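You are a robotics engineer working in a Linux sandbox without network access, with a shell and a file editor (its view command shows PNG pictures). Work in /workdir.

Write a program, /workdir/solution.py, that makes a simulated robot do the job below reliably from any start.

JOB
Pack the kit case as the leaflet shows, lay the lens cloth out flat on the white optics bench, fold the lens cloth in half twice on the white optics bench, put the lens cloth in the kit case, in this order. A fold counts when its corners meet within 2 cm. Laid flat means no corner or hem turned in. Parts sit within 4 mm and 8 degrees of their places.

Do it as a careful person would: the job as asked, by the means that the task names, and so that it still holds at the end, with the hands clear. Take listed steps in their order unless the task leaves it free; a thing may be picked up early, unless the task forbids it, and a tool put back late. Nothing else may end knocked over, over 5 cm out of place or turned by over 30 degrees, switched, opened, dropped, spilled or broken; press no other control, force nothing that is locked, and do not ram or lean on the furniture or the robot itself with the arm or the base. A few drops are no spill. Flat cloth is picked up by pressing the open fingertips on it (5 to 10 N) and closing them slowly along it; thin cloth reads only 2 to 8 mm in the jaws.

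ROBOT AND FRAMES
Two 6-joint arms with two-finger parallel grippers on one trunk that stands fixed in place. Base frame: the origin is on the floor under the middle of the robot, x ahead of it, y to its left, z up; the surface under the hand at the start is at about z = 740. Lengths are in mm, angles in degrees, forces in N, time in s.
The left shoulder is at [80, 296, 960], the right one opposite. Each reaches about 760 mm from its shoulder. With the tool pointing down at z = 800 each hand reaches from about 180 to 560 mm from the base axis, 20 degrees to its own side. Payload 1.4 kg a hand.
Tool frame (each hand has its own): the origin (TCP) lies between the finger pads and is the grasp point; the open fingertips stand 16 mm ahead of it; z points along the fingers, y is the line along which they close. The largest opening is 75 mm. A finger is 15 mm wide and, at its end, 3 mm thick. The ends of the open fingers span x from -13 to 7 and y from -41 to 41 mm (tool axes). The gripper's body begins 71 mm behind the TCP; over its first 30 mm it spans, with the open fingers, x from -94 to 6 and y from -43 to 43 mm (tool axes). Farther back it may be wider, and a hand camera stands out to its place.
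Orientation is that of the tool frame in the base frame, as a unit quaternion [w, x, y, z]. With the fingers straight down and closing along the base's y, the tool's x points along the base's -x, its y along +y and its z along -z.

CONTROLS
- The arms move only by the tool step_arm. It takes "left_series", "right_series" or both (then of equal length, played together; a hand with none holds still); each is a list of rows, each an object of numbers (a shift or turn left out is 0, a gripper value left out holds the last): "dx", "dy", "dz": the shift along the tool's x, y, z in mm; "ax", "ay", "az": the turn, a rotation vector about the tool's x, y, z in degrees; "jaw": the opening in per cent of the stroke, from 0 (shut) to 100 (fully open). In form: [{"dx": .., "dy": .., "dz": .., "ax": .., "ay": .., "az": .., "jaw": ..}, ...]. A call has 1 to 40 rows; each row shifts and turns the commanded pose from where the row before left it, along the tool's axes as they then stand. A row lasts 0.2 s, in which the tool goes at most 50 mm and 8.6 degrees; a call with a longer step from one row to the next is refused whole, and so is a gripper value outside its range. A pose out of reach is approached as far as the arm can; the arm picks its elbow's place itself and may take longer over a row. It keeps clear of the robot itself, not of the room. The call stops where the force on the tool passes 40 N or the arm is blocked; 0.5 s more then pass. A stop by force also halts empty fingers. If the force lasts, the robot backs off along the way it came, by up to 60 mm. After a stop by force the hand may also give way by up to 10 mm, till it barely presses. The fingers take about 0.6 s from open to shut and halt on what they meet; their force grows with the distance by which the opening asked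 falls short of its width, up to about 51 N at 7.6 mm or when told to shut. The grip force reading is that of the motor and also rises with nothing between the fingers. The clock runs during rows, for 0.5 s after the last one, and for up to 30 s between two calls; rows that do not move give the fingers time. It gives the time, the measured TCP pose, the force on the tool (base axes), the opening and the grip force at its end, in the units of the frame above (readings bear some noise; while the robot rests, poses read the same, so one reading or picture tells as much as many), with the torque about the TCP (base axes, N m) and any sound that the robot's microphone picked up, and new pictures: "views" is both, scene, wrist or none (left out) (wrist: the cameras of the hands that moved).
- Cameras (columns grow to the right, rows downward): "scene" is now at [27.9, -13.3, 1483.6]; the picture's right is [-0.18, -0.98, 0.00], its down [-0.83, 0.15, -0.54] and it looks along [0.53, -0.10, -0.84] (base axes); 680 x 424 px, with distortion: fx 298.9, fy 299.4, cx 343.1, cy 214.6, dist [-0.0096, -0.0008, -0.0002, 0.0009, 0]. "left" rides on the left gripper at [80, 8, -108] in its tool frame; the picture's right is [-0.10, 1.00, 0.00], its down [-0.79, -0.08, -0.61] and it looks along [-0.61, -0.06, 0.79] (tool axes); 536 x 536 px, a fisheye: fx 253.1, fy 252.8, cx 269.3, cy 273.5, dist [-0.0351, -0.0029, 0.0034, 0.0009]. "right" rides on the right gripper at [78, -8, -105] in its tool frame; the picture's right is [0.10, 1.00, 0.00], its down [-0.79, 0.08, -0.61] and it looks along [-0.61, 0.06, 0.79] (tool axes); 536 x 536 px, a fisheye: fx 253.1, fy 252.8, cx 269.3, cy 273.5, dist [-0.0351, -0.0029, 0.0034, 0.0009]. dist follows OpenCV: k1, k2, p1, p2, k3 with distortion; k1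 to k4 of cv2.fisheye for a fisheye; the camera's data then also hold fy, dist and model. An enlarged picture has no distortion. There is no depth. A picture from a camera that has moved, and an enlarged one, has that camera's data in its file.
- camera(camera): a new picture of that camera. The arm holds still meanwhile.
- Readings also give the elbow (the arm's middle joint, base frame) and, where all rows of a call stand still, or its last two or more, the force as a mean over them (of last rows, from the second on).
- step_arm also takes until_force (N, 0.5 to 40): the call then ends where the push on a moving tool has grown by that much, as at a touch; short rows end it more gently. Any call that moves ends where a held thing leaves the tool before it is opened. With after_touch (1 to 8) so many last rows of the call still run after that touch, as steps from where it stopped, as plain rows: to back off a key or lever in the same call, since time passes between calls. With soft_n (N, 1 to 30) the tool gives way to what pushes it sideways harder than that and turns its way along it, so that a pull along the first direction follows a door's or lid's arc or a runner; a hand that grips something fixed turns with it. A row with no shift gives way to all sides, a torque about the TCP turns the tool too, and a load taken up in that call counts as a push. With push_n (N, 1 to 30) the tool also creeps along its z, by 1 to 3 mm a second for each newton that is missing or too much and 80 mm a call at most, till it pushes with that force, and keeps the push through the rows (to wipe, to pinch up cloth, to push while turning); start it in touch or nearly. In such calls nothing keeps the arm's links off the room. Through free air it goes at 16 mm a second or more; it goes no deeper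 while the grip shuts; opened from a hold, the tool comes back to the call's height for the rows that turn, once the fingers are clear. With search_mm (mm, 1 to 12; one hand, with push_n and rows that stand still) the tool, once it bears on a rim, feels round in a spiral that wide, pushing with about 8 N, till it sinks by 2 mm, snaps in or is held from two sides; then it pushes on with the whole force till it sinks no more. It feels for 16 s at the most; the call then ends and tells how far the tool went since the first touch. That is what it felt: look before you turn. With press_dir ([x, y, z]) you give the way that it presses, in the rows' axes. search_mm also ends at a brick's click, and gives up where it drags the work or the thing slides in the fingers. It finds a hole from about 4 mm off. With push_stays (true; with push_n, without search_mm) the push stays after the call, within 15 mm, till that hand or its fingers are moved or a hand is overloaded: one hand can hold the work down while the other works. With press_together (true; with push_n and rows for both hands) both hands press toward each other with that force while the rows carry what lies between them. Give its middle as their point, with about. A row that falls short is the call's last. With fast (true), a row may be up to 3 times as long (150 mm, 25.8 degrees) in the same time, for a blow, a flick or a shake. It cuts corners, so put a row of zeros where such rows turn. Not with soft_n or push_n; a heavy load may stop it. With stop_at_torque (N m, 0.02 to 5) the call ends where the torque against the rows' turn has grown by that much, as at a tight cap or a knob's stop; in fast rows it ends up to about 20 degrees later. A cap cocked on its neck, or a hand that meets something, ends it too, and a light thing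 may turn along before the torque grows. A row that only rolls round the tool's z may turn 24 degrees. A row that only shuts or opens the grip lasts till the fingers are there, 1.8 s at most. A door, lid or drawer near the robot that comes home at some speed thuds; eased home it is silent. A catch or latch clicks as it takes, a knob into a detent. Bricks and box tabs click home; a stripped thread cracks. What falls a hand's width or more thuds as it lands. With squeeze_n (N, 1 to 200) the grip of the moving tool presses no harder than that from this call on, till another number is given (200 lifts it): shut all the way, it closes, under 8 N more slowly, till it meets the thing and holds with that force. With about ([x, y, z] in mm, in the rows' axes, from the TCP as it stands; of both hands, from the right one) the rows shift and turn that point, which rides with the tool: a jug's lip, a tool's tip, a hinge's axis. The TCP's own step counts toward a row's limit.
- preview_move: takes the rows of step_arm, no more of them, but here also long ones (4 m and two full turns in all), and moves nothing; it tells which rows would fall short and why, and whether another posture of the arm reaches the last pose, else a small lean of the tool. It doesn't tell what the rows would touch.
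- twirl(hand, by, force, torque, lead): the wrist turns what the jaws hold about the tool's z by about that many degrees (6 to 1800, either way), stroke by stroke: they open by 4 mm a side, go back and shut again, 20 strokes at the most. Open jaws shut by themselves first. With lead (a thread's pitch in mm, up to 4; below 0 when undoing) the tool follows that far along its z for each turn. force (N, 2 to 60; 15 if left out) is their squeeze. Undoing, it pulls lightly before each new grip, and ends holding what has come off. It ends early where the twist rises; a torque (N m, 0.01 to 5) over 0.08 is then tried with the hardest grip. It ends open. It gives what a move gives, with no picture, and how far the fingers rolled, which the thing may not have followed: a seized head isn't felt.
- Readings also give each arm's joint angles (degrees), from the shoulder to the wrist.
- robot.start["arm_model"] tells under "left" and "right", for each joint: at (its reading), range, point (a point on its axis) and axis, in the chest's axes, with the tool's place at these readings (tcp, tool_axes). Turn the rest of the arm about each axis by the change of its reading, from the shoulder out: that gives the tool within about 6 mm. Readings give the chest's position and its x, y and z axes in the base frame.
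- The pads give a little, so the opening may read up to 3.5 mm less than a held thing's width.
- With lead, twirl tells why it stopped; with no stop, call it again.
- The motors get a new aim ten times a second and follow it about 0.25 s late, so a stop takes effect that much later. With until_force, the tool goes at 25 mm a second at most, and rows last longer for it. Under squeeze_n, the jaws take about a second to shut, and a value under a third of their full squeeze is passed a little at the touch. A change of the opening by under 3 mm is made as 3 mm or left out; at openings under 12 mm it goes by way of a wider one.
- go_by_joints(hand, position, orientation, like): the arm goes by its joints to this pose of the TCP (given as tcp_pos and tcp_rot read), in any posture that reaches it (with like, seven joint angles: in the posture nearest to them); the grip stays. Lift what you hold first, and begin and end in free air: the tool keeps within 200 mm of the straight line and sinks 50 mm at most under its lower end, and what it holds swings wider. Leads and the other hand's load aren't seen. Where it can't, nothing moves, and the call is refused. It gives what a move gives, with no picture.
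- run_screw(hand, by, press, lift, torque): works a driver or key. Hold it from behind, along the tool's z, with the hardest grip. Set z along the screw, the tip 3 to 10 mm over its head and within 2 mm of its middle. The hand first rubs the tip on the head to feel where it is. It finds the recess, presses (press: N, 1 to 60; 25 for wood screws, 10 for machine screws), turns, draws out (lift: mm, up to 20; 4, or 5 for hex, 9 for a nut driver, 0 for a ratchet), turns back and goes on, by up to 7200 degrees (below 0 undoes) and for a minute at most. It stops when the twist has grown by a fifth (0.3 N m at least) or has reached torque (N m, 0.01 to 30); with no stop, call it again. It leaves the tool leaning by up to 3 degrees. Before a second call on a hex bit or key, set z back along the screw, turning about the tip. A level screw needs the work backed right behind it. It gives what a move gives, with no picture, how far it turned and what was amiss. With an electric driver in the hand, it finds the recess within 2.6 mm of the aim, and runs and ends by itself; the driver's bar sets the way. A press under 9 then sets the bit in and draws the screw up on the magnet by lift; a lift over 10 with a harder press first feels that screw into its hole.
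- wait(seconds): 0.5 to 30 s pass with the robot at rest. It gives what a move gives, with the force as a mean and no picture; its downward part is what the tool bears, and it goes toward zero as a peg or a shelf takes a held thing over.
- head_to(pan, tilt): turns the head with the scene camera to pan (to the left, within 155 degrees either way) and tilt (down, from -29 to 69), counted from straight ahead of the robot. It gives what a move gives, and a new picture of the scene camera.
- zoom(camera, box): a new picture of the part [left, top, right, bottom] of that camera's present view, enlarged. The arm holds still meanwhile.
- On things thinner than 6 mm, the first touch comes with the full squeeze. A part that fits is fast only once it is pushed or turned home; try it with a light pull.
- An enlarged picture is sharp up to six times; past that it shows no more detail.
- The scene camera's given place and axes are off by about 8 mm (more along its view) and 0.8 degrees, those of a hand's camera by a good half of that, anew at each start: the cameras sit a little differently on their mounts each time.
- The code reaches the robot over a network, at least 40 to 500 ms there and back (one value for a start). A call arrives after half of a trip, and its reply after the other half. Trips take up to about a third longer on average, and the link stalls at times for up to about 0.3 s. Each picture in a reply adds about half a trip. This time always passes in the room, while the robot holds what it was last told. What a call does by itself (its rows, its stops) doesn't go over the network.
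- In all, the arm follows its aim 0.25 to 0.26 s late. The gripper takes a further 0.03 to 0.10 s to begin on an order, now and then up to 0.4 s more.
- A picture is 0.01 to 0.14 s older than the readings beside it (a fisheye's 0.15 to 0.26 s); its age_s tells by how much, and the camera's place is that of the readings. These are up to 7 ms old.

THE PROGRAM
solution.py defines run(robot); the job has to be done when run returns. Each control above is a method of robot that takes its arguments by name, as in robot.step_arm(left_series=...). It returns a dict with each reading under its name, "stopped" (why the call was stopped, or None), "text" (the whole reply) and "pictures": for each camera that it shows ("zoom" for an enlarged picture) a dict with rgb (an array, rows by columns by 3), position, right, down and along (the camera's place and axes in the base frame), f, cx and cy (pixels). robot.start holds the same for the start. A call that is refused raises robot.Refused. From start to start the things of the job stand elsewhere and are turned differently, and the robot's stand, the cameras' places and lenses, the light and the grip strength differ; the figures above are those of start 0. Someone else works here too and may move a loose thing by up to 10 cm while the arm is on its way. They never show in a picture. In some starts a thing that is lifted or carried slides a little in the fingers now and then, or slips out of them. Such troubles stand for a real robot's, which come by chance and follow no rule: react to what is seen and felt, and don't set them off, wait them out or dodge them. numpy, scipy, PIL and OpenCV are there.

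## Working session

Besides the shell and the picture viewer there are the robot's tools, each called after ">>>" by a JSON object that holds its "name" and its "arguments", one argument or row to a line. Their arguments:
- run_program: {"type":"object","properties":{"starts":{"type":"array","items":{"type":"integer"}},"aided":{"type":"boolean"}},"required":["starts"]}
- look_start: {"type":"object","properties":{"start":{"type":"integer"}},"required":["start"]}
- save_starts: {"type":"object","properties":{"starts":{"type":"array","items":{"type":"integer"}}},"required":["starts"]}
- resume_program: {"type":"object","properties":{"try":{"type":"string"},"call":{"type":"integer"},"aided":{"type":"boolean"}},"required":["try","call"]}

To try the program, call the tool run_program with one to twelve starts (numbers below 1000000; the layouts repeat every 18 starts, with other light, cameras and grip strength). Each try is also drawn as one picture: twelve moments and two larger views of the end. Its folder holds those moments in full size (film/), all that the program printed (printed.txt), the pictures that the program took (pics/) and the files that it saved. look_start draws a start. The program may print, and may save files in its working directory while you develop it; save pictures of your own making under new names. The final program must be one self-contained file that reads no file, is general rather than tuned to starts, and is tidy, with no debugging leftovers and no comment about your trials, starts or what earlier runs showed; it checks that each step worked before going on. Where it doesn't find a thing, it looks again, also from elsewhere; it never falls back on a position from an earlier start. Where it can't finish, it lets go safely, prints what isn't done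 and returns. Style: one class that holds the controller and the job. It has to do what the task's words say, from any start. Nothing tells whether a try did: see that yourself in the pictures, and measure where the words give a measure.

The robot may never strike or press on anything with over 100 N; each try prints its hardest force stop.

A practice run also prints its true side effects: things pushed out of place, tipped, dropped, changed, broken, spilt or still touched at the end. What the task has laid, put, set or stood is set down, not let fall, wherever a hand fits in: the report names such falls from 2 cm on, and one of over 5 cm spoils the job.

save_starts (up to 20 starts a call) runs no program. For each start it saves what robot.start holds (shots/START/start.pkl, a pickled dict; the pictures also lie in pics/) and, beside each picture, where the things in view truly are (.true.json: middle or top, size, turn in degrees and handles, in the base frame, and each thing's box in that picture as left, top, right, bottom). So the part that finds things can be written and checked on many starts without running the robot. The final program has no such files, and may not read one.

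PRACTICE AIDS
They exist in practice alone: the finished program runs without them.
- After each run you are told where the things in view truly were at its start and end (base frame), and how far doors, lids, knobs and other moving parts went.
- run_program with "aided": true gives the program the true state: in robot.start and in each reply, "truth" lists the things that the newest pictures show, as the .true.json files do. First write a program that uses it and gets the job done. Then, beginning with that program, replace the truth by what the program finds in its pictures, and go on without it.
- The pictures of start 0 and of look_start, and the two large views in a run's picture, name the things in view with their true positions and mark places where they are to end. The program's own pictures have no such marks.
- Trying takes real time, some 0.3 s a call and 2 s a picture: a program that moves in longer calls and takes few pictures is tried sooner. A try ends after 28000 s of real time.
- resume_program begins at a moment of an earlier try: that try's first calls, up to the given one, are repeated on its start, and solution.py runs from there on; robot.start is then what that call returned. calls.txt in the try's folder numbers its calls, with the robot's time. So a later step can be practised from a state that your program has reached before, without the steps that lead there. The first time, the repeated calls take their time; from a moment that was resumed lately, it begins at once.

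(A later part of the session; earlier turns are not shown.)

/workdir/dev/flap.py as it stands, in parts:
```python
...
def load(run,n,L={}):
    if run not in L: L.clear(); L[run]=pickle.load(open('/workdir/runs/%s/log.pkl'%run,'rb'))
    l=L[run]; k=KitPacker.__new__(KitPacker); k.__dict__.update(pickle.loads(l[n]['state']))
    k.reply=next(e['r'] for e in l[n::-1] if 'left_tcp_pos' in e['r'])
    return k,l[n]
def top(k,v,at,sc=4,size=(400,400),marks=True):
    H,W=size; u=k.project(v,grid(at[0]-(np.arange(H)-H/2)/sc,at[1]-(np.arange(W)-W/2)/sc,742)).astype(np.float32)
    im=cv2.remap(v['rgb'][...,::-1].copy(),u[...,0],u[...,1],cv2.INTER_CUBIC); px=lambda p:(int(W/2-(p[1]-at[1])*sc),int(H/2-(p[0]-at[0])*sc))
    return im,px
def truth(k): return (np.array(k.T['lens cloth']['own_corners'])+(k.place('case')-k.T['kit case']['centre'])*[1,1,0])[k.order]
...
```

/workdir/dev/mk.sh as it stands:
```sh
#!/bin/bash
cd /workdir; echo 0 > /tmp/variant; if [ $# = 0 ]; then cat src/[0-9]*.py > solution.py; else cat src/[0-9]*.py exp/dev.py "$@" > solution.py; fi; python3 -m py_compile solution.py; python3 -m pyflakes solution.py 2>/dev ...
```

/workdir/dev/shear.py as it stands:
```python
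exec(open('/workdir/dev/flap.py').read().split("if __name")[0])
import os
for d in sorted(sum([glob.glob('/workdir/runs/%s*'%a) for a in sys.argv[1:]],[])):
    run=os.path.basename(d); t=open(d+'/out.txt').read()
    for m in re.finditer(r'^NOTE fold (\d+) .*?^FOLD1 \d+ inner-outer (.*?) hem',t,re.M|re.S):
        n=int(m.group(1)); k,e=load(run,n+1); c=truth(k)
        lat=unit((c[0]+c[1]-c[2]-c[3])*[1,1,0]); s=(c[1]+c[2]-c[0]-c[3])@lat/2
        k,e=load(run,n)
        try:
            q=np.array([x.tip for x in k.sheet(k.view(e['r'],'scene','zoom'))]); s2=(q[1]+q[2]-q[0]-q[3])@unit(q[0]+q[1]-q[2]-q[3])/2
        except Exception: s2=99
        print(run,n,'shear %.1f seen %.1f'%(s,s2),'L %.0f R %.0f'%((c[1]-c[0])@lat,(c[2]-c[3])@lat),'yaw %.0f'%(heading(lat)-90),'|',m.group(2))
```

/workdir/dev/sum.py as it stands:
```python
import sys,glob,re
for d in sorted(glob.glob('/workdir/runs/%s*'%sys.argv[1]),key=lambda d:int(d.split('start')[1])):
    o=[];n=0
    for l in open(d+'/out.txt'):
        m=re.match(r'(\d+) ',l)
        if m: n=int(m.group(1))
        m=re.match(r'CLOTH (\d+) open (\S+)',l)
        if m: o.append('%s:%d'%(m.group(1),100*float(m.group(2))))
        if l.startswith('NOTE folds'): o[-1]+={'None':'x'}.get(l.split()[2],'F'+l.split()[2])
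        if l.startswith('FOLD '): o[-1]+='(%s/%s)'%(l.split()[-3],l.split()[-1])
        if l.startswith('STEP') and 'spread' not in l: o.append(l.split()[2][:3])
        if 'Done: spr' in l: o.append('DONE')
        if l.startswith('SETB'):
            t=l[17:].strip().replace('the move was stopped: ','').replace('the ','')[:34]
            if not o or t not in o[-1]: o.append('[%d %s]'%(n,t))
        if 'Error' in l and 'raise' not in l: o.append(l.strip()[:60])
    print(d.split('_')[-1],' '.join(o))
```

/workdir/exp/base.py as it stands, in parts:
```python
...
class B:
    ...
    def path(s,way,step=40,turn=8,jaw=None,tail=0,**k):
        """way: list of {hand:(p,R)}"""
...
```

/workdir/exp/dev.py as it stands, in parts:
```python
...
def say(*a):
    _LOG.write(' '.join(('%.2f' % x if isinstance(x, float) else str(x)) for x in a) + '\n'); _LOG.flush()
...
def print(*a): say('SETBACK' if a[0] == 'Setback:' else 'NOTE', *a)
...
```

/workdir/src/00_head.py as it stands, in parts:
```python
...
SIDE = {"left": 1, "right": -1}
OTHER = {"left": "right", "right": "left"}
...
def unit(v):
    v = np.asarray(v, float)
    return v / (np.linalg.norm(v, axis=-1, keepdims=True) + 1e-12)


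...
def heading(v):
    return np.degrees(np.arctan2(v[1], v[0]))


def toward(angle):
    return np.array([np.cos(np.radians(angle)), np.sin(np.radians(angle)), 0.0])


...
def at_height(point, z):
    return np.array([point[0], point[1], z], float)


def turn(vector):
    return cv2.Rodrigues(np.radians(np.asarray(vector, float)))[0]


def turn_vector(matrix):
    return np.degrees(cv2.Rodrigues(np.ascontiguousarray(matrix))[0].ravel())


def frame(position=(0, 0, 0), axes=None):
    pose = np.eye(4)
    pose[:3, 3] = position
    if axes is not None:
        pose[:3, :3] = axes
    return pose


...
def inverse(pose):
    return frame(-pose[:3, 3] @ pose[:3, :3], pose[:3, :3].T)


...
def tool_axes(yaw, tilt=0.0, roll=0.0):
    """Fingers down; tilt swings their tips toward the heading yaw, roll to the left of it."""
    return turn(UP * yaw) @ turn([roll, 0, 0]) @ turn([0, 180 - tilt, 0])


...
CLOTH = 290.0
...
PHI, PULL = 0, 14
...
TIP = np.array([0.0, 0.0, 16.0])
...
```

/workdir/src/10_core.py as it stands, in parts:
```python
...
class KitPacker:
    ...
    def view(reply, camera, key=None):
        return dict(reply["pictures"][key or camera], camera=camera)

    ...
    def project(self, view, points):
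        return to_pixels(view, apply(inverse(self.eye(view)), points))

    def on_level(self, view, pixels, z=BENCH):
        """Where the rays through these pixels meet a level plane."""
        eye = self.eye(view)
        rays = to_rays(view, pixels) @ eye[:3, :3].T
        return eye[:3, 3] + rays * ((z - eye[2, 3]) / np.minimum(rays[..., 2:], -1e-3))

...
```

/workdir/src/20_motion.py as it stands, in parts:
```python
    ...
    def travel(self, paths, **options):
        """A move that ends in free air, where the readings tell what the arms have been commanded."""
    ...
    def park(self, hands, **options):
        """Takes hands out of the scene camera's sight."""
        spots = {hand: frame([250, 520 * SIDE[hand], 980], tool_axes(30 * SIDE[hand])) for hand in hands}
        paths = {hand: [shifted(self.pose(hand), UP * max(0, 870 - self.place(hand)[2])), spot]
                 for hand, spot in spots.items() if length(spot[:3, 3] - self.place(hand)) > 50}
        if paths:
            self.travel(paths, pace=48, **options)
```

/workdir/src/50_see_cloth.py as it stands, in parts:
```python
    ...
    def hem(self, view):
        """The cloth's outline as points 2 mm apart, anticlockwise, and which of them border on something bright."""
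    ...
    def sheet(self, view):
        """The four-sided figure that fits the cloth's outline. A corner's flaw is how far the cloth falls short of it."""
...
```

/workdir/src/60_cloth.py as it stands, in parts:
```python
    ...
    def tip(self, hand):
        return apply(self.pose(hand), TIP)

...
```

>>> {"name": "run_program", "arguments": {
  "starts": [54,55,56,57,58,59,60,62,65,67,68,71],
  "aided": true
}}

```text
start 54: the program ran to its end; ended at 562 s after 270 calls; force stops 0; side effects: lens cloth is still touched; picture: runs/144_start54/film.png
truly, at the start (base frame, mm): vision camera middle [560.0, 79.0, 765.0], turned -160.0 degrees; camera lens middle [351.0, 141.0, 765.0], turned 131.0 degrees; dust cap middle [464.0, 131.0, 748.0], turned 33.0 degrees; lens cap middle [443.0, -41.0, 748.0], turned -111.0 degrees; lens cloth middle [498.0, 399.0, 759.0], its own corners [[455.0, 454.0, 741.0], [518.0, 403.0, 741.0], [588.0, 308.0, 741.0], [580.0, 405.0, 742.0]], 20% lying open; white optics bench top [555.0, 120.0, 740.0], turned -90.0 degrees; kit case top [410.0, -205.0, 744.0], turned -90.0 degrees; kit case middle [448.0, -205.0, 757.0], turned -90.0 degrees; leaflet middle [717.0, 151.0, 873.0], turned -95.0 degrees
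truly, at the end (base frame, mm): vision camera middle [556.0, -151.0, 769.0], turned -180.0 degrees; camera lens middle [558.0, -259.0, 769.0], turned 74.0 degrees; dust cap middle [556.0, -151.0, 798.0], turned 2.0 degrees; lens cap middle [558.0, -259.0, 796.0], turned -172.0 degrees; lens cloth middle [523.0, 136.0, 750.0], its own corners [[477.0, 271.0, 741.0], [532.0, 275.0, 754.0], [483.0, 49.0, 745.0], [447.0, 80.0, 750.0]], 33% lying open; white optics bench top [555.0, 120.0, 740.0], turned -90.0 degrees; kit case top [410.0, -205.0, 744.0], turned -90.0 degrees; kit case middle [448.0, -205.0, 757.0], turned -90.0 degrees; leaflet middle [717.0, 151.0, 873.0], turned -95.0 degrees

start 55: the program ran to its end; ended at 591 s after 270 calls; force stops 0; side effects: lens cloth is still touched; picture: runs/144_start55/film.png
truly, at the start (base frame, mm): vision camera middle [482.0, -136.0, 765.0], turned 140.0 degrees; camera lens middle [545.0, -20.0, 765.0], turned -37.0 degrees; dust cap middle [380.0, -102.0, 748.0], turned 70.0 degrees; lens cap middle [686.0, -204.0, 748.0], turned 78.0 degrees; lens cloth middle [482.0, 329.0, 760.0], its own corners [[452.0, 390.0, 741.0], [506.0, 338.0, 747.0], [555.0, 216.0, 741.0], [546.0, 269.0, 744.0]], 21% lying open; white optics bench top [605.0, -30.0, 740.0], turned -90.0 degrees; kit case top [460.0, -355.0, 744.0], turned -90.0 degrees; kit case middle [498.0, -355.0, 757.0], turned -90.0 degrees
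truly, at the end (base frame, mm): vision camera middle [606.0, -303.0, 769.0], turned 90.0 degrees; camera lens middle [605.0, -408.0, 769.0], turned -82.0 degrees; dust cap middle [606.0, -303.0, 798.0], turned 40.0 degrees; lens cap middle [605.0, -408.0, 796.0], turned 64.0 degrees; lens cloth middle [565.0, 35.0, 753.0], its own corners [[609.0, 201.0, 746.0], [412.0, 26.0, 741.0], [609.0, -125.0, 792.0], [543.0, 82.0, 741.0]], 46% lying open; white optics bench top [605.0, -30.0, 740.0], turned -90.0 degrees; kit case middle [498.0, -355.0, 757.0], turned -90.0 degrees; leaflet middle [737.0, 77.0, 873.0], turned -85.0 degrees

start 56: the program ran to its end; ended at 682 s after 270 calls; force stops 0; side effects: lens cloth is still touched; picture: runs/144_start56/film.png
truly, at the start (base frame, mm): vision camera middle [576.0, -184.0, 765.0], turned -124.0 degrees; camera lens middle [466.0, -75.0, 765.0], turned 121.0 degrees; dust cap middle [387.0, -229.0, 748.0], turned 40.0 degrees; lens cap middle [566.0, -73.0, 748.0], turned -89.0 degrees; lens cloth middle [431.0, 240.0, 763.0], its own corners [[408.0, 292.0, 741.0], [462.0, 242.0, 741.0], [488.0, 109.0, 741.0], [409.0, 245.0, 786.0]], 20% lying open; white optics bench top [555.0, -80.0, 740.0], turned -90.0 degrees; kit case top [410.0, -405.0, 744.0], turned -90.0 degrees; kit case middle [448.0, -405.0, 757.0], turned -90.0 degrees; leaflet middle [758.0, -183.0, 873.0], turned -89.0 degrees
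truly, at the end (base frame, mm): vision camera middle [557.0, -352.0, 769.0], turned -90.0 degrees; camera lens middle [556.0, -459.0, 769.0], turned 76.0 degrees; dust cap middle [557.0, -352.0, 798.0], turned 27.0 degrees; lens cap middle [556.0, -459.0, 796.0], turned -137.0 degrees; lens cloth middle [325.0, 36.0, 922.0], its own corners [[325.0, -108.0, 1071.0], [309.0, -90.0, 785.0], [329.0, 186.0, 780.0], [336.0, 132.0, 1059.0]], 12% lying open; white optics bench top [555.0, -80.0, 740.0], turned -90.0 degrees; kit case top [410.0, -405.0, 744.0], turned -90.0 degrees

start 57: the program ran to its end; ended at 584 s after 270 calls; force stops 0; side effects: lens cloth is still touched; picture: runs/144_start57/film.png
truly, at the start (base frame, mm): vision camera middle [490.0, -162.0, 765.0], turned -165.0 degrees; camera lens middle [558.0, -208.0, 765.0], turned -121.0 degrees; dust cap middle [407.0, -228.0, 748.0], turned -48.0 degrees; lens cap middle [318.0, -38.0, 748.0], turned -152.0 degrees; lens cloth middle [425.0, 165.0, 761.0], its own corners [[428.0, 253.0, 741.0], [430.0, 167.0, 741.0], [432.0, 23.0, 741.0], [465.0, 186.0, 772.0]], 20% lying open; white optics bench top [555.0, -80.0, 740.0], turned -90.0 degrees; kit case top [410.0, -405.0, 744.0], turned -90.0 degrees; kit case middle [448.0, -405.0, 757.0], turned -90.0 degrees
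truly, at the end (base frame, mm): vision camera middle [556.0, -351.0, 769.0], turned 180.0 degrees; camera lens middle [555.0, -458.0, 769.0], turned -152.0 degrees; dust cap middle [556.0, -351.0, 798.0], turned -62.0 degrees; lens cap middle [555.0, -458.0, 796.0], turned 151.0 degrees; lens cloth middle [355.0, 141.0, 745.0], its own corners [[292.0, -9.0, 741.0], [285.0, 286.0, 744.0], [284.0, 286.0, 745.0], [291.0, -8.0, 743.0]], 44% lying open; white optics bench top [555.0, -80.0, 740.0], turned -90.0 degrees; leaflet middle [721.0, -88.0, 873.0], turned -94.0 degrees; kit case middle [448.0, -405.0, 757.0], turned -90.0 degrees

start 58: the program ran to its end; ended at 649 s after 270 calls; force stops 0; side effects: lens cloth is still touched; picture: runs/144_start58/film.png
truly, at the start (base frame, mm): vision camera middle [477.0, -101.0, 765.0], turned 147.0 degrees; camera lens middle [536.0, 35.0, 765.0], turned -96.0 degrees; dust cap middle [482.0, 60.0, 748.0], turned -76.0 degrees; lens cap middle [574.0, -24.0, 748.0], turned 88.0 degrees; lens cloth middle [485.0, 296.0, 760.0], its own corners [[434.0, 345.0, 741.0], [494.0, 303.0, 741.0], [594.0, 206.0, 741.0], [458.0, 271.0, 774.0]], 19% lying open; white optics bench top [555.0, 70.0, 740.0], turned -90.0 degrees; kit case top [410.0, -255.0, 744.0], turned -90.0 degrees; kit case middle [448.0, -255.0, 757.0], turned -90.0 degrees; leaflet middle [749.0, 118.0, 873.0], turned -90.0 degrees
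truly, at the end (base frame, mm): vision camera middle [556.0, -201.0, 769.0], turned 90.0 degrees; camera lens middle [556.0, -308.0, 769.0], turned -126.0 degrees; dust cap middle [555.0, -201.0, 799.0], turned -107.0 degrees; lens cap middle [556.0, -308.0, 796.0], turned 57.0 degrees; lens cloth middle [429.0, 58.0, 742.0], its own corners [[269.0, -75.0, 754.0], [303.0, 213.0, 741.0], [592.0, 191.0, 744.0], [560.0, -97.0, 742.0]], 98% lying open; white optics bench top [555.0, 70.0, 740.0], turned -90.0 degrees; kit case top [410.0, -255.0, 744.0], turned -90.0 degrees; leaflet middle [749.0, 118.0, 873.0], turned -90.0 degrees; kit case middle [448.0, -255.0, 757.0], turned -90.0 degrees

start 59: the program ran to its end; ended at 606 s after 270 calls; force stops 0; side effects: lens cloth is still touched; picture: runs/144_start59/film.png
truly, at the start (base frame, mm): vision camera middle [475.0, -211.0, 765.0], turned -106.0 degrees; camera lens middle [523.0, -100.0, 765.0], turned -37.0 degrees; dust cap middle [416.0, -83.0, 748.0], turned -168.0 degrees; lens cap middle [610.0, -145.0, 748.0], turned 8.0 degrees; lens cloth middle [503.0, 167.0, 760.0], its own corners [[509.0, 248.0, 741.0], [516.0, 155.0, 741.0], [483.0, 16.0, 741.0], [534.0, 175.0, 784.0]], 20% lying open; white optics bench top [555.0, -80.0, 740.0], turned -90.0 degrees; kit case top [410.0, -405.0, 744.0], turned -90.0 degrees; kit case middle [448.0, -405.0, 757.0], turned -90.0 degrees
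truly, at the end (base frame, mm): vision camera middle [556.0, -351.0, 769.0], turned -90.0 degrees; dust cap middle [556.0, -351.0, 798.0], turned 163.0 degrees; lens cap middle [556.0, -459.0, 796.0], turned -22.0 degrees; lens cloth middle [419.0, -7.0, 742.0], its own corners [[277.0, -155.0, 750.0], [558.0, -132.0, 743.0], [567.0, 145.0, 745.0], [278.0, 123.0, 744.0]], 91% lying open; white optics bench top [555.0, -80.0, 740.0], turned -90.0 degrees; kit case middle [448.0, -405.0, 757.0], turned -90.0 degrees

start 60: the program ran to its end; ended at 606 s after 270 calls; force stops 0; side effects: lens cloth is still touched; picture: runs/144_start60/film.png
truly, at the start (base frame, mm): vision camera middle [491.0, -123.0, 765.0], turned -29.0 degrees; camera lens middle [322.0, -232.0, 765.0], turned 62.0 degrees; dust cap middle [586.0, -213.0, 748.0], turned 26.0 degrees; lens cap middle [570.0, -135.0, 748.0], turned 40.0 degrees; lens cloth middle [485.0, 167.0, 759.0], its own corners [[481.0, 245.0, 741.0], [503.0, 156.0, 741.0], [509.0, 32.0, 751.0], [555.0, 118.0, 743.0]], 21% lying open; white optics bench top [555.0, -130.0, 740.0], turned -90.0 degrees; kit case top [410.0, -455.0, 744.0], turned -90.0 degrees; kit case middle [448.0, -455.0, 757.0], turned -90.0 degrees
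truly, at the end (base frame, mm): vision camera middle [555.0, -402.0, 769.0], turned -90.0 degrees; camera lens middle [555.0, -509.0, 769.0], turned -1.0 degrees; lens cap middle [555.0, -509.0, 796.0], turned -3.0 degrees; lens cloth middle [219.0, 6.0, 885.0], its own corners [[186.0, -90.0, 893.0], [230.0, -135.0, 819.0], [227.0, 95.0, 722.0], [211.0, 187.0, 959.0]], 20% lying open; white optics bench top [555.0, -130.0, 740.0], turned -90.0 degrees; kit case top [410.0, -455.0, 744.0], turned -90.0 degrees

start 62: the program ran to its end; ended at 583 s after 270 calls; force stops 0; side effects: none; picture: runs/144_start62/film.png
truly, at the start (base frame, mm): vision camera middle [352.0, -217.0, 765.0], turned 73.0 degrees; camera lens middle [446.0, -209.0, 765.0], turned 82.0 degrees; dust cap middle [320.0, -154.0, 748.0], turned -36.0 degrees; lens cap middle [480.0, -141.0, 748.0], turned 65.0 degrees; lens cloth middle [471.0, 145.0, 758.0], its own corners [[442.0, 200.0, 741.0], [489.0, 124.0, 741.0], [557.0, 34.0, 741.0], [424.0, 129.0, 769.0]], 21% lying open; white optics bench top [505.0, -130.0, 740.0], turned -90.0 degrees; kit case top [360.0, -455.0, 744.0], turned -90.0 degrees; kit case middle [398.0, -455.0, 757.0], turned -90.0 degrees; leaflet middle [699.0, -165.0, 873.0], turned -89.0 degrees
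truly, at the end (base frame, mm): vision camera middle [506.0, -402.0, 769.0], turned 89.0 degrees; camera lens middle [506.0, -509.0, 769.0], turned 37.0 degrees; dust cap middle [506.0, -402.0, 798.0], turned -81.0 degrees; lens cap middle [506.0, -509.0, 796.0], turned 22.0 degrees; lens cloth middle [402.0, 82.0, 750.0], its own corners [[309.0, 107.0, 741.0], [384.0, -115.0, 755.0], [373.0, 148.0, 753.0], [454.0, 194.0, 741.0]], 41% lying open; white optics bench top [505.0, -130.0, 740.0], turned -90.0 degrees; leaflet middle [699.0, -165.0, 873.0], turned -89.0 degrees; kit case middle [398.0, -455.0, 757.0], turned -90.0 degrees; small carriage middle [345.0, 810.0, 767.0], turned -98.0 degrees; bearing cap middle [440.0, 775.0, 748.0], turned -98.0 degrees; thumb nut middle [520.0, 715.0, 749.0], turned -90.0 degrees; thumb nut middle [520.0, 775.0, 749.0], turned -90.0 degrees

start 65: the program ran to its end; ended at 584 s after 270 calls; force stops 0; side effects: none; picture: runs/144_start65/film.png
truly, at the start (base frame, mm): vision camera middle [513.0, 26.0, 765.0], turned 54.0 degrees; camera lens middle [488.0, -62.0, 765.0], turned -116.0 degrees; dust cap middle [383.0, -39.0, 748.0], turned 89.0 degrees; lens cap middle [325.0, -139.0, 748.0], turned -154.0 degrees; lens cloth middle [499.0, 335.0, 760.0], its own corners [[490.0, 409.0, 741.0], [528.0, 328.0, 747.0], [544.0, 200.0, 741.0], [559.0, 284.0, 754.0]], 22% lying open; kit case top [410.0, -305.0, 744.0], turned -90.0 degrees; kit case middle [448.0, -305.0, 757.0], turned -90.0 degrees
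truly, at the end (base frame, mm): vision camera middle [556.0, -251.0, 769.0], turned 0.0 degrees; camera lens middle [556.0, -359.0, 769.0], turned -146.0 degrees; dust cap middle [556.0, -251.0, 798.0], turned 44.0 degrees; lens cap middle [556.0, -359.0, 797.0], turned 163.0 degrees; lens cloth middle [443.0, 15.0, 742.0], its own corners [[292.0, 160.0, 741.0], [304.0, -127.0, 741.0], [593.0, -125.0, 746.0], [582.0, 155.0, 745.0]], 99% lying open; white optics bench top [555.0, 20.0, 740.0], turned -90.0 degrees; kit case top [410.0, -305.0, 744.0], turned -90.0 degrees; kit case middle [448.0, -305.0, 757.0], turned -90.0 degrees

start 67: the program ran to its end; ended at 582 s after 270 calls; force stops 0; side effects: lens cloth is still touched; picture: runs/144_start67/film.png
truly, at the start (base frame, mm): vision camera middle [451.0, -237.0, 765.0], turned -73.0 degrees; camera lens middle [380.0, -245.0, 765.0], turned -162.0 degrees; dust cap middle [465.0, -158.0, 748.0], turned 168.0 degrees; lens cap middle [382.0, -180.0, 748.0], turned 158.0 degrees; lens cloth middle [371.0, 186.0, 755.0], its own corners [[370.0, 250.0, 741.0], [405.0, 178.0, 741.0], [428.0, 51.0, 741.0], [263.0, 132.0, 741.0]], 29% lying open; white optics bench top [505.0, -80.0, 740.0], turned -90.0 degrees; kit case top [360.0, -405.0, 744.0], turned -90.0 degrees; kit case middle [398.0, -405.0, 757.0], turned -90.0 degrees; leaflet middle [673.0, -49.0, 873.0], turned -85.0 degrees
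truly, at the end (base frame, mm): vision camera middle [506.0, -351.0, 769.0], turned -90.0 degrees; camera lens middle [506.0, -460.0, 769.0], turned 156.0 degrees; dust cap middle [506.0, -351.0, 798.0], turned 153.0 degrees; lens cap middle [506.0, -460.0, 796.0], turned 125.0 degrees; lens cloth middle [383.0, 80.0, 753.0], its own corners [[393.0, 221.0, 750.0], [342.0, 51.0, 741.0], [380.0, -92.0, 798.0], [302.0, 48.0, 741.0]], 40% lying open; white optics bench top [505.0, -80.0, 740.0], turned -90.0 degrees; kit case top [360.0, -405.0, 744.0], turned -90.0 degrees; leaflet middle [673.0, -49.0, 873.0], turned -85.0 degrees; kit case middle [398.0, -405.0, 757.0], turned -90.0 degrees

start 68: the program ran to its end; ended at 676 s after 270 calls; force stops 0; side effects: lens cloth is still touched; picture: runs/144_start68/film.png
truly, at the start (base frame, mm): vision camera middle [523.0, -86.0, 765.0], turned 155.0 degrees; camera lens middle [534.0, -165.0, 765.0], turned -27.0 degrees; dust cap middle [274.0, -60.0, 748.0], turned -130.0 degrees; lens cap middle [441.0, -71.0, 748.0], turned 48.0 degrees; lens cloth middle [413.0, 240.0, 760.0], its own corners [[402.0, 304.0, 741.0], [445.0, 234.0, 741.0], [469.0, 115.0, 741.0], [396.0, 145.0, 755.0]], 21% lying open; white optics bench top [505.0, -30.0, 740.0], turned -90.0 degrees; kit case top [360.0, -355.0, 744.0], turned -90.0 degrees; kit case middle [398.0, -355.0, 757.0], turned -90.0 degrees; leaflet middle [685.0, -63.0, 873.0], turned -90.0 degrees
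truly, at the end (base frame, mm): vision camera middle [506.0, -303.0, 769.0], turned 90.0 degrees; camera lens middle [507.0, -409.0, 769.0], turned -57.0 degrees; dust cap middle [506.0, -303.0, 798.0], turned -171.0 degrees; lens cap middle [507.0, -409.0, 796.0], turned 0.0 degrees; lens cloth middle [343.0, 31.0, 928.0], its own corners [[365.0, 158.0, 780.0], [365.0, -121.0, 794.0], [330.0, -105.0, 1052.0], [316.0, 127.0, 1025.0]], 13% lying open; white optics bench top [505.0, -30.0, 740.0], turned -90.0 degrees; kit case top [360.0, -355.0, 744.0], turned -90.0 degrees; kit case middle [398.0, -355.0, 757.0], turned -90.0 degrees; leaflet middle [685.0, -63.0, 873.0], turned -90.0 degrees

start 71: the program ran to its end; ended at 660 s after 270 calls; force stops 0; side effects: lens cloth is still touched; picture: runs/144_start71/film.png
truly, at the start (base frame, mm): vision camera middle [545.0, -197.0, 765.0], turned 39.0 degrees; camera lens middle [503.0, -135.0, 765.0], turned 13.0 degrees; dust cap middle [436.0, -202.0, 748.0], turned 13.0 degrees; lens cap middle [320.0, -110.0, 748.0], turned 53.0 degrees; lens cloth middle [442.0, 260.0, 759.0], its own corners [[397.0, 316.0, 741.0], [458.0, 250.0, 741.0], [526.0, 161.0, 741.0], [479.0, 295.0, 741.0]], 22% lying open; white optics bench top [555.0, -80.0, 740.0], turned -90.0 degrees; kit case top [410.0, -405.0, 744.0], turned -90.0 degrees; kit case middle [448.0, -405.0, 757.0], turned -90.0 degrees
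truly, at the end (base frame, mm): vision camera middle [556.0, -351.0, 769.0], turned 0.0 degrees; camera lens middle [556.0, -459.0, 769.0], turned -17.0 degrees; dust cap middle [556.0, -351.0, 798.0], turned -2.0 degrees; lens cap middle [556.0, -459.0, 796.0], turned 8.0 degrees; lens cloth middle [370.0, 69.0, 745.0], its own corners [[306.0, -8.0, 748.0], [305.0, -8.0, 743.0], [295.0, 14.0, 749.0], [298.0, 14.0, 747.0]], 24% lying open; white optics bench top [555.0, -80.0, 740.0], turned -90.0 degrees; kit case top [410.0, -405.0, 744.0], turned -90.0 degrees; leaflet middle [730.0, -37.0, 873.0], turned -99.0 degrees; kit case middle [448.0, -405.0, 757.0], turned -90.0 degrees
```

```bash
cd /workdir; python3 dev/sum.py 144; python3 dev/shear.py 144 | cut -c5-130
```

```text
start54 120:20x 130:27 146:60x 161:95x 177:100F0 sla 184:99F0 212:27(5/23)x 222:24(83/83) 227:25(116/116) 232:19(63/63) [232 no second tip of cloth was found] 242:21(31/42)x 252:31(25/165) 266:31(48/226)x SystemError: enough
start55 102:21x 112:38 128:80x 144:98F0 sla 151:99F0 179:27(18/27)x 189:22(34/101) 194:15(43/43) 199:23(17/105) [199 no second tip of cloth was found] 211:28(18/24)x 221:20(32/32) 235:27(187/187)x 245:33(120/278) 264:45x SystemError: enough
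start56 [28 stopped in row 10 (right hand): he] 116:20x 132:43 148:98F0 sla 155:98F0 181:27(7/22)x 197:22(8/57) 202:16(39/76) 207:20(4/93) [215 out of reach] 229:28(8/60)x 239:23(11/76) 253:35x 263:39 SystemError: enough
start57 [41 lens is not where it was] 105:20x 115:40 132:99F0 sla 139:99F0 167:28(7/28)x 183:24(18/56) [190 stopped in row 13 (right hand): he] 201:26(33/42)x 211:38 228:99F0 smo 235:95F0 252:100F0 sla 259:99F0 SystemError: enough
start58 106:19x 122:38 138:64x 162:99F0 sla 169:99F0 199:27(9/31)x 209:28(58/133) 225:49x 235:45 250:79x 267:98F0 sla SystemError: enough
start59 104:20x 114:44 131:99F0 sla 138:99F0 164:27(10/25)x 174:47 190:55x [197 stopped in row 3 (left hand): held] 208:43x 224:39 241:70x 258:99F0 smo 265:91x SystemError: enough
start60 [40 lens is not where it was] 104:21x 120:50 136:99F0 sla 143:99F0 171:27(7/23)x 181:44 197:53x 207:38 223:38x 233:34(31/294) 250:35x 260:33(45/283) SystemError: enough
start62 115:21x 125:43 140:100F0 sla 147:100F0 [157 out of reach] 169:32(16/187)x 179:34(26/262) 196:43x 206:31(212/303) 223:71x 233:45 249:95x [258 stopped in row 2 (left hand): held] 269:41x SystemError: enough
start65 [71 dust cap or case is not as expecte] 132:22x 148:45 164:100F0 sla 171:99F0 199:28(8/29)x 209:23(44/80) 223:30(80/127)x 233:28(90/276) 249:80x SystemError: enough
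start67 [45 lens is not where it was] 134:28x 144:38 160:78x 185:99F0 smo 187:99F0 204:100F0 sla 211:98F0 [219 out of reach] 231:36x 241:41 258:47x 268:40 SystemError: enough
start68 112:21x 122:39 137:70x 147:45 163:62x 178:89x 201:98F0 sla 208:99F0 [216 out of reach] 230:44x 240:27(36/179) 256:59x SystemError: enough
start71 107:22x 117:50 134:34x 144:35 158:88x 181:90x 198:100F0 smo 205:94F0 222:100F0 sla 229:98F0 259:26(3/24)x SystemError: enough
start54 184 shear -3.0 seen -8.2 L -2 R -4 yaw 0 | L [-3. -3.  1.] R [-1. -2.  2.]
start55 151 shear -1.5 seen -3.2 L -1 R -2 yaw -0 | L [1. 1. 5.] R [1. 2. 2.]
start56 155 shear -12.6 seen -9.5 L -5 R -20 yaw -2 | L [-4. -5.  3.] R [-10.  -8.   8.]
start57 139 shear -14.4 seen -9.7 L -6 R -22 yaw 1 | L [-18. -15.   2.] R [ -4. -17.   5.]
start57 259 shear -2.5 seen -8.0 L -1 R -4 yaw 0 | L [-1.  0.  1.] R [-1.  1.  2.]
start58 169 shear -2.2 seen -10.2 L -2 R -2 yaw -3 | L [-3. -6.  1.] R [2. 4. 2.]
start59 138 shear -14.1 seen -7.1 L -9 R -19 yaw -3 | L [-1. -6.  2.] R [ -9. -13.   1.]
start60 143 shear -8.3 seen -7.9 L -2 R -15 yaw -4 | L [-2. -2.  5.] R [ -6. -10.   6.]
start65 171 shear -13.0 seen -10.2 L -10 R -16 yaw 0 | L [ -5. -10.   4.] R [  2. -18.  -2.]
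start71 229 shear -3.5 seen -4.0 L -6 R -0 yaw -1 | L [-2. -6.  1.] R [0. 0. 5.]
```

```bash
cd /workdir && for s in 54 55 56 57 58 59 60 65 71; do echo $s; grep -E "^(FOLD |TURN)" runs/144_start$s/out.txt | awk '/^FOLD/{print; exit} {print}' | tail -n +3| cut -c1-100; done
```

```text
54
TURN 201 lead 290 -1 | x -25 -21 -1 | y 33 33 -2 | z 2 1 1 | pair 4 max 42
TURN 203 lead 291 -1 | x -13 -10 -1 | y 21 21 -2 | z 6 4 1 | pair 4 max 26
TURN 205 lead 291 -1 | x -11 -7 -1 | y 18 19 -2 | z 6 4 1 | pair 5 max 23
TURN 207 lead 291 -1 | x -12 -8 -1 | y 18 19 -2 | z 5 4 1 | pair 4 max 23
FOLD 212  291 -1 | x -13 -9 -1 | y 18 19 -2 | z 6 4 1 | pair 5 max 23
55
TURN 168 lead 344 -12 | x -26 -21 1 | y 45 27 2 | z 0 0 2 | pair 19 max 52
TURN 170 lead 344 -12 | x -11 -3 1 | y 27 10 2 | z 4 3 2 | pair 19 max 29
TURN 172 lead 344 -12 | x -9 -2 1 | y 25 8 2 | z 4 3 2 | pair 18 max 27
TURN 174 lead 343 -12 | x -10 -2 1 | y 25 8 1 | z 4 3 2 | pair 19 max 27
FOLD 179  342 -12 | x -10 -2 2 | y 25 8 1 | z 4 3 2 | pair 18 max 27
56
TURN 172 lead 306 -4 | x -30 -25 -10 | y 17 16 -9 | z -3 -7 9 | pair 6 max 35
TURN 174 lead 307 -5 | x -20 -16 -10 | y 9 7 -7 | z 4 -1 9 | pair 7 max 22
TURN 176 lead 306 -5 | x -20 -16 -9 | y 9 7 -8 | z 5 0 9 | pair 7 max 22
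FOLD 181  306 -5 | x -21 -15 -8 | y 7 6 -9 | z 5 0 9 | pair 7 max 22
57
TURN 156 lead 298 8 | x -31 -29 -1 | y 11 16 -17 | z -8 -9 6 | pair 5 max 46
TURN 158 lead 299 7 | x -21 -18 -1 | y 4 6 -17 | z 3 -2 5 | pair 6 max 29
TURN 160 lead 301 6 | x -22 -19 -1 | y 4 6 -18 | z 2 -3 4 | pair 6 max 31
TURN 162 lead 299 6 | x -20 -17 -2 | y 3 6 -17 | z 7 1 3 | pair 7 max 28
FOLD 167  299 6 | x -19 -17 0 | y 1 5 -17 | z 7 1 4 | pair 7 max 28
58
TURN 188 lead 290 1 | x -23 -20 4 | y 38 29 3 | z 1 1 1 | pair 9 max 44
TURN 190 lead 290 1 | x -17 -14 5 | y 32 23 1 | z 3 3 1 | pair 9 max 38
TURN 192 lead 290 1 | x -10 -6 6 | y 24 15 -2 | z 6 6 0 | pair 10 max 31
TURN 194 lead 287 1 | x -10 -7 5 | y 25 16 -2 | z 6 6 0 | pair 9 max 31
FOLD 199  287 1 | x -13 -7 5 | y 23 15 -2 | z 6 6 0 | pair 9 max 31
59
TURN 155 lead 296 -9 | x -35 -27 -9 | y 19 19 -13 | z -6 -8 2 | pair 8 max 42
TURN 157 lead 297 -10 | x -20 -13 -9 | y 8 7 -13 | z 5 0 3 | pair 9 max 24
TURN 159 lead 297 -10 | x -22 -14 -9 | y 8 8 -13 | z 6 1 4 | pair 9 max 25
FOLD 164  297 -9 | x -22 -13 -8 | y 6 6 -14 | z 6 1 5 | pair 10 max 25
60
TURN 160 lead 302 5 | x -36 -30 -6 | y 28 25 -10 | z -2 -6 7 | pair 8 max 49
TURN 162 lead 302 5 | x -23 -18 -6 | y 16 13 -10 | z 3 -2 7 | pair 8 max 31
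TURN 164 lead 302 5 | x -16 -11 -5 | y 10 9 -10 | z 5 1 8 | pair 6 max 23
TURN 166 lead 300 5 | x -17 -11 -5 | y 11 9 -10 | z 6 2 8 | pair 7 max 24
FOLD 171  301 5 | x -18 -12 -6 | y 10 9 -10 | z 6 2 8 | pair 7 max 23
65
TURN 188 lead 302 -3 | x -33 -28 2 | y 25 29 -17 | z -6 -8 -2 | pair 7 max 55
TURN 190 lead 302 -3 | x -20 -16 3 | y 12 15 -17 | z 0 -6 -2 | pair 8 max 37
TURN 192 lead 302 -3 | x -10 -8 3 | y 7 10 -17 | z 5 -2 -2 | pair 8 max 29
TURN 194 lead 302 -3 | x -12 -9 2 | y 7 10 -17 | z 5 -2 -1 | pair 8 max 29
FOLD 199  302 -3 | x -12 -9 2 | y 7 10 -17 | z 5 -2 -1 | pair 8 max 29
71
TURN 248 lead 295 -19 | x -23 -20 0 | y 37 37 0 | z 2 1 5 | pair 3 max 44
TURN 250 lead 295 -19 | x -14 -11 1 | y 26 26 0 | z 4 3 5 | pair 3 max 30
TURN 252 lead 295 -19 | x -9 -7 1 | y 22 22 0 | z 4 3 6 | pair 2 max 24
TURN 254 lead 295 -19 | x -11 -8 1 | y 21 22 0 | z 5 3 5 | pair 4 max 24
FOLD 259  295 -19 | x -11 -8 1 | y 21 22 0 | z 4 3 5 | pair 3 max 24
```

```bash
cd /workdir && for a in 62:157 67:219 68:216; do s=${a%:*}; n=${a#*:}; grep -E "^($((n-1))|$n) t" runs/144_start$s/out.txt | cut -c1-120; python3 - <<E
import pickle
L=pickle.load(open('runs/144_start$s/log.pkl','rb')); r=L[$n]['r']; print([(k,str(v)[:260]) for k,v in r.items() if 'reach' in k], pickle.loads(L[$n]['state'])['front_edge'])
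E
done
```

```text
156 t329/628 l [370.4 227.3 930.5] yaw -90 tilt 7 F [ 1 -1  1] op 2.0    
156 t329/628 r [367.7 -49.1 934.2] yaw -269 tilt 20 F [1 1 0] op 2.0    
157 t333/637 l [173.9 225.9 875.2] yaw -90 tilt 19 F [-1  0  0] op 2.0  REACH  
157 t333/637 r [173.6 -51.7 871.8] yaw -268 tilt 16 F [0 0 0] op 2.0  REACH  
[('left hand out of reach, approached as far as the arm can', "row 13 (row 13: the arm would meet the robot's body; short by 11.0 mm and 4.0 degrees)")] 198.73315040745223
218 t463/877 l [361.2 241.  928.5] yaw -90 tilt 7 F [ 0 -2  1] op 2.2    
218 t463/877 r [359.1 -41.3 929.4] yaw -270 tilt 8 F [ 1  1 -2] op 2.5    
219 t466/885 l [185.8 239.2 847.4] yaw -91 tilt 24 F [-1 -2  0] op 2.2  REACH  
219 t466/885 r [186.5 -42.9 873.1] yaw -269 tilt 29 F [0 1 0] op 2.5  REACH  
[('right hand out of reach, approached as far as the arm can', "row 13 (row 13: the arm would meet the robot's body; short by 20.0 mm and 1.0 degrees)")] 207.0085380885709
215 t539/982 l [374.6 230.9 929.2] yaw -90 tilt 13 F [ 0 -2 -1] op 2.2    
215 t539/982 r [378.5 -45.7 929.3] yaw -270 tilt 8 F [3 4 1] op 2.2    
216 t542/990 l [177.3 228.7 873.3] yaw -90 tilt 18 F [-1 -2  0] op 2.2  REACH  
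216 t542/990 r [178.6 -46.8 877. ] yaw -269 tilt 29 F [-1  0  1] op 2.2  REACH  
[('right hand out of reach, approached as far as the arm can', "row 13 (row 13: the arm would meet the robot's body; short by 6.0 mm and 0.0 degrees)")] 201.0011835708665
```

```bash
cd /workdir && cat > dev/slant.py <<'E'
exec(open('/workdir/dev/flap.py').read().split("if __name")[0])
import os
def shear(k):
    c=np.array(k.T['lens cloth']['own_corners']); far,left=((c-c.mean(0))[:,:2]>0).T
    c=c[[np.flatnonzero(m)[0] for m in (far&left,~far&left,~far&~left,far&~left)]]; lat=unit((c[0]+c[1]-c[2]-c[3])*[1,1,0])
    return np.array([(c[1]-c[0])@lat,(c[2]-c[3])@lat]),c
def seen(k,e):
    P=k.hem(k.view(e['r'],'scene','zoom'))[0]; q=np.array([x.tip for x in k.sheet(k.view(e['r'],'scene','zoom'))]); return (q[1]+q[2]-q[0]-q[3])@unit(q[0]+q[1]-q[2]-q[3])/2
for d in sorted(sum([glob.glob('/workdir/runs/%s*'%a) for a in sys.argv[1:]],[])):
    run=os.path.basename(d); t=open(d+'/out.txt').read()
    for m in re.finditer(r'^STEP (\d+) (slant|smooth).*?^CLOTH (\d+)',t,re.M|re.S):
        n,n2=int(m.group(1)),int(m.group(3))
        if n2-n<5: continue
        k,e=load(run,n+1); a,c0=shear(k); s0=seen(*load(run,n)); k,e=load(run,n2); b,c1=shear(k); s1=seen(k,e)
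        T=[np.array([load(run,n+i)[0].tip(h) for h in SIDE]) for i in (2,3)]; u=unit((T[0][0]-T[0][1]))
        print(run[4:],n,m.group(2),a,'->',b,'seen %.0f %.0f'%(s0,s1),'z',T[0][:,2]-740,T[1][:,2]-740,'run',(T[1]-T[0])@u,'cloth',(c1-c0)[[0,2]]@u)
E
python3 dev/slant.py 144
```

```text
start54 177 slant [3. 2.] -> [-2. -4.] seen 0 -8 z [4. 2.] [4. 2.] run [  9. -11.] cloth [-4. -7.]
start55 144 slant [7. 2.] -> [-1. -2.] seen 6 -3 z [6. 2.] [4. 3.] run [ 9. -9.] cloth [ 5. -3.]
start56 148 slant [ -4. -16.] -> [ -5. -20.] seen -5 -10 z [7. 1.] [-0.  2.] run [13. -9.] cloth [-3. -4.]
start57 132 slant [ -7. -20.] -> [ -6. -22.] seen -6 -10 z [5. 2.] [1. 2.] run [ 9. -7.] cloth [-4. -5.]
start57 228 smooth [-18. -12.] -> [5. 8.] seen -4 25 z [2. 7.] [2. 4.] run [43.  1.] cloth [14. 15.]
start57 252 slant [-2.  0.] -> [-1. -4.] seen -5 -8 z [6. 2.] [0. 2.] run [ 10. -12.] cloth [-4. -5.]
start58 162 slant [4. 3.] -> [-2. -2.] seen -1 -10 z [7. 2.] [2. 3.] run [ 10. -12.] cloth [-4. -7.]
start59 131 slant [ -6. -19.] -> [ -9. -19.] seen -4 -7 z [3. 3.] [3. 2.] run [11. -9.] cloth [-1. -3.]
start59 258 smooth [-7. -9.] -> [-28. -30.] seen -7 -28 z [3. 1.] [2. 2.] run [ -2. -45.] cloth [-14. -21.]
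start60 136 slant [  2. -15.] -> [ -2. -15.] seen -4 -8 z [8. 3.] [1. 4.] run [  8. -13.] cloth [ 0. -1.]
start62 140 slant [-9. -9.] -> [ -7. -10.] seen -9 -10 z [8. 3.] [1. 3.] run [ 11. -10.] cloth [-6. -6.]
start65 164 slant [ -3. -15.] -> [-10. -16.] seen -4 -10 z [8. 2.] [3. 3.] run [  7. -12.] cloth [2. 0.]
start67 204 slant [-5. -3.] -> [-12. -10.] seen -2 -10 z [4. 2.] [-0.  2.] run [  9. -13.] cloth [-6. -7.]
start68 201 slant [ -2. -11.] -> [ -6. -18.] seen -7 -11 z [5. 2.] [4. 2.] run [ 9. -9.] cloth [-1. -6.]
start71 198 smooth [19. 13.] -> [-4. -6.] seen 3 -30 z [6. 2.] [1. 2.] run [ -3. -36.] cloth [-11. -16.]
start71 222 slant [0. 5.] -> [-6. -0.] seen 3 -4 z [3. 1.] [0. 2.] run [ 8. -8.] cloth [4. 1.]
```

```bash
cd /workdir
cat > exp/e57.py <<'E'
def main(k):
    for hand,y in (('right',-45),('left',235)):
        side=SIDE[hand]
        k.park([OTHER[hand]])
        k.travel({hand:[frame([330,y,930],tool_axes(-90*side,6))]})
        for yy in ((-45,-100,-160) if hand=='right' else (235,180,120)):
          for z in (95,115):
            out=[]
            for lean in (0,15,30,45):
                lo,hi,why=130,240,''
                for _ in range(5):
                    x=(lo+hi)/2
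                    P=[frame([x,yy,740+zz],turn([0,lean,0])@tool_axes(-90*side,6))@frame(-TIP) for zz in (175,z)]
                    rows=[]
                    for a,b in zip([k.aim[hand]]+P,P):
                        c=inverse(a)@b; rows.append(dict(zip(("dx","dy","dz","ax","ay","az"),np.r_[c[:3,3],turn_vector(c[:3,:3])].tolist())))
                    t=k.robot.preview_move(**{hand+'_series':rows})['text']
                    if 'short' in t and 'row' in t and 'no row' not in t.lower(): lo=x; why=t
                    else: hi=x; ok=t
                out.append('%d:%.0f%s'%(lean,hi,'B' if 'body' in why else 'J' if why else ''))
            say('NOTE',hand,yy,z,*out)
    say('NOTE',ok[:200],why[:300])
E
dev/mk.sh exp/e57.py
```

```text
(no output)
```

>>> {"name": "run_program", "arguments": {
  "starts": [67],
  "aided": true
}}

```text
start 67: the program ran to its end; ended at 41 s after 244 calls; force stops 0; side effects: none; picture: runs/145_start67/film.png
truly, at the start (base frame, mm): vision camera middle [451.0, -237.0, 765.0], turned -73.0 degrees; camera lens middle [380.0, -245.0, 765.0], turned -162.0 degrees; dust cap middle [465.0, -158.0, 748.0], turned 168.0 degrees; lens cap middle [382.0, -180.0, 748.0], turned 158.0 degrees; lens cloth middle [371.0, 186.0, 755.0], its own corners [[370.0, 250.0, 741.0], [405.0, 178.0, 741.0], [428.0, 51.0, 741.0], [263.0, 132.0, 741.0]], 29% lying open; white optics bench top [505.0, -80.0, 740.0], turned -90.0 degrees; kit case top [360.0, -405.0, 744.0], turned -90.0 degrees; kit case middle [398.0, -405.0, 757.0], turned -90.0 degrees; leaflet middle [673.0, -49.0, 873.0], turned -85.0 degrees
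truly, at the end (base frame, mm): vision camera middle [451.0, -237.0, 765.0], turned -73.0 degrees; camera lens middle [380.0, -245.0, 765.0], turned -162.0 degrees; dust cap middle [465.0, -158.0, 748.0], turned 168.0 degrees; lens cap middle [382.0, -180.0, 748.0], turned 158.0 degrees; lens cloth middle [371.0, 186.0, 755.0], its own corners [[370.0, 250.0, 741.0], [405.0, 178.0, 741.0], [428.0, 51.0, 741.0], [263.0, 132.0, 741.0]], 29% lying open; white optics bench top [505.0, -80.0, 740.0], turned -90.0 degrees; kit case top [360.0, -405.0, 744.0], turned -90.0 degrees; kit case middle [398.0, -405.0, 757.0], turned -90.0 degrees
```

```bash
cd /workdir && grep -E "NOTE|Error" runs/145*/out.txt | cut -c1-520
```

```text
NOTE right -45 95 0:209B 15:206B 30:199B 45:240J
NOTE right -45 115 0:206B 15:133 30:133 45:240J
NOTE right -100 95 0:209B 15:206B 30:199B 45:240J
NOTE right -100 115 0:206B 15:133 30:133 45:240J
NOTE right -160 95 0:209B 15:206B 30:199B 45:240J
NOTE right -160 115 0:206B 15:133 30:133 45:240J
NOTE left 235 95 0:209B 15:206B 30:202B 45:240J
NOTE left 235 115 0:206B 15:151B 30:137B 45:240J
NOTE left 180 95 0:209B 15:206B 30:202B 45:240J
NOTE left 180 115 0:206B 15:133 30:133 45:240J
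NOTE left 120 95 0:209B 15:206B 30:202B 45:240J
NOTE left 120 115 0:206B 15:133 30:133 45:240J
NOTE every row is in reach left hand would fall short: row 1, 2 (row 1: joint 4 at its end (1 is at the shoulder); short by 40.0 mm and 13.0 degrees; another posture of the arm reaches the last pose)
```

```bash
cd /workdir && cat > dev/turn.py <<'E'
exec(open('/workdir/dev/flap.py').read().split("if __name")[0])
import os
ims=[]
for d in sorted(sum([glob.glob('/workdir/runs/%s*'%a) for a in sys.argv[1:]],[])):
    run=os.path.basename(d); t=open(d+'/out.txt').read()
    for blk in re.finditer(r'^FOLD1 (\d+).*?^FOLD ',t,re.M|re.S):
        k,_=load(run,int(blk.group(1))); a,b=k.tip('left'),k.tip('right'); pivot=at_height((a+b)/2+[10,-7,0],740); lower=None; o=[]
        for n in map(int,re.findall(r'^TURN (\d+)',blk.group(0),re.M)):
            k,e=load(run,n+1)
            if e['name']!='zoom': continue
            v=k.view(e['r'],'scene','zoom'); P=k.hem(v)[0]; P=P[P[:,0]<pivot[0]-100]; c=truth(k); dd=(c[0]+c[1]-c[2]-c[3])/2
            if lower is None: lower=P[P[:,1]<P[:,1].min()+25].min(0); continue
            near,right,_=lower-P.min(0); tip=P[np.argmax(P@toward(190))]
            o.append('a%.0f n%.0f r%.0f tip%s T%.0f R%.0f'%(heading(k.tip('left')-pivot)%360,near,right,(tip-lower)[:2],dd@toward(315),dd@toward(225)))
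            im,px=top(k,v,c[3]+[30,60,0],2,(260,400))
            for i,p in enumerate(c): cv2.circle(im,px(k.on_level(v,k.project(v,p),742)),3,[(255,0,0),(0,255,0),(255,255,0),(255,0,255)][i],-1)
        ims.append(im); print(run[4:],' | '.join(o))
while len(ims)%3: ims.append(ims[0]*0)
cv2.imwrite('/workdir/dev/m.png',np.vstack([np.hstack(ims[i:i+3]) for i in range(0,len(ims),3)]))
E
python3 dev/turn.py 144
```

```text
start54 a245 n22 r0 tip[-22.  36.] T-40 R-8 | a250 n9 r1 tip[-9. 24.] T-23 R-8 | a251 n6 r1 tip[-6. 21.] T-20 R-8
start55 a245 n24 r0 tip[-24.  44.] T-41 R-8 | a251 n8 r0 tip[-8. 28.] T-18 R-7 | a252 n6 r0 tip[-6. 25.] T-15 R-7
start56 a247 n18 r1 tip[-18.  28.] T-31 R1 | a251 n7 r1 tip[-6. 23.] T-17 R1
start57 a245 n24 r1 tip[-24.  28.] T-36 R5 | a250 n10 r3 tip[-10.  19.] T-23 R4 | a252 n9 r4 tip[-9. 19.] T-24 R4
start58 a245 n21 r1 tip[-21.  39.] T-39 R-6 | a250 n14 r2 tip[-14.  33.] T-32 R-6 | a252 n6 r2 tip[-6. 25.] T-22 R-7
start59 a245 n26 r-0 tip[-26.  34.] T-37 R1 | a252 n8 r1 tip[-7. 21.] T-18 R-1
start60 a245 n25 r0 tip[-24.  40.] T-43 R-1 | a250 n12 r0 tip[-11.  32.] T-26 R-1 | a253 n6 r-0 tip[-6. 34.] T-18 R-2
start65 a246 n26 r0 tip[-26.  44.] T-47 R-3 | a252 n13 r0 tip[-12.  31.] T-29 R-2 | a254 n6 r0 tip[-3. 37.] T-19 R-5
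start71 a245 n21 r0 tip[-21.  37.] T-41 R-11 | a250 n10 r0 tip[-10.  27.] T-28 R-9 | a252 n6 r0 tip[-6. 22.] T-22 R-10
```

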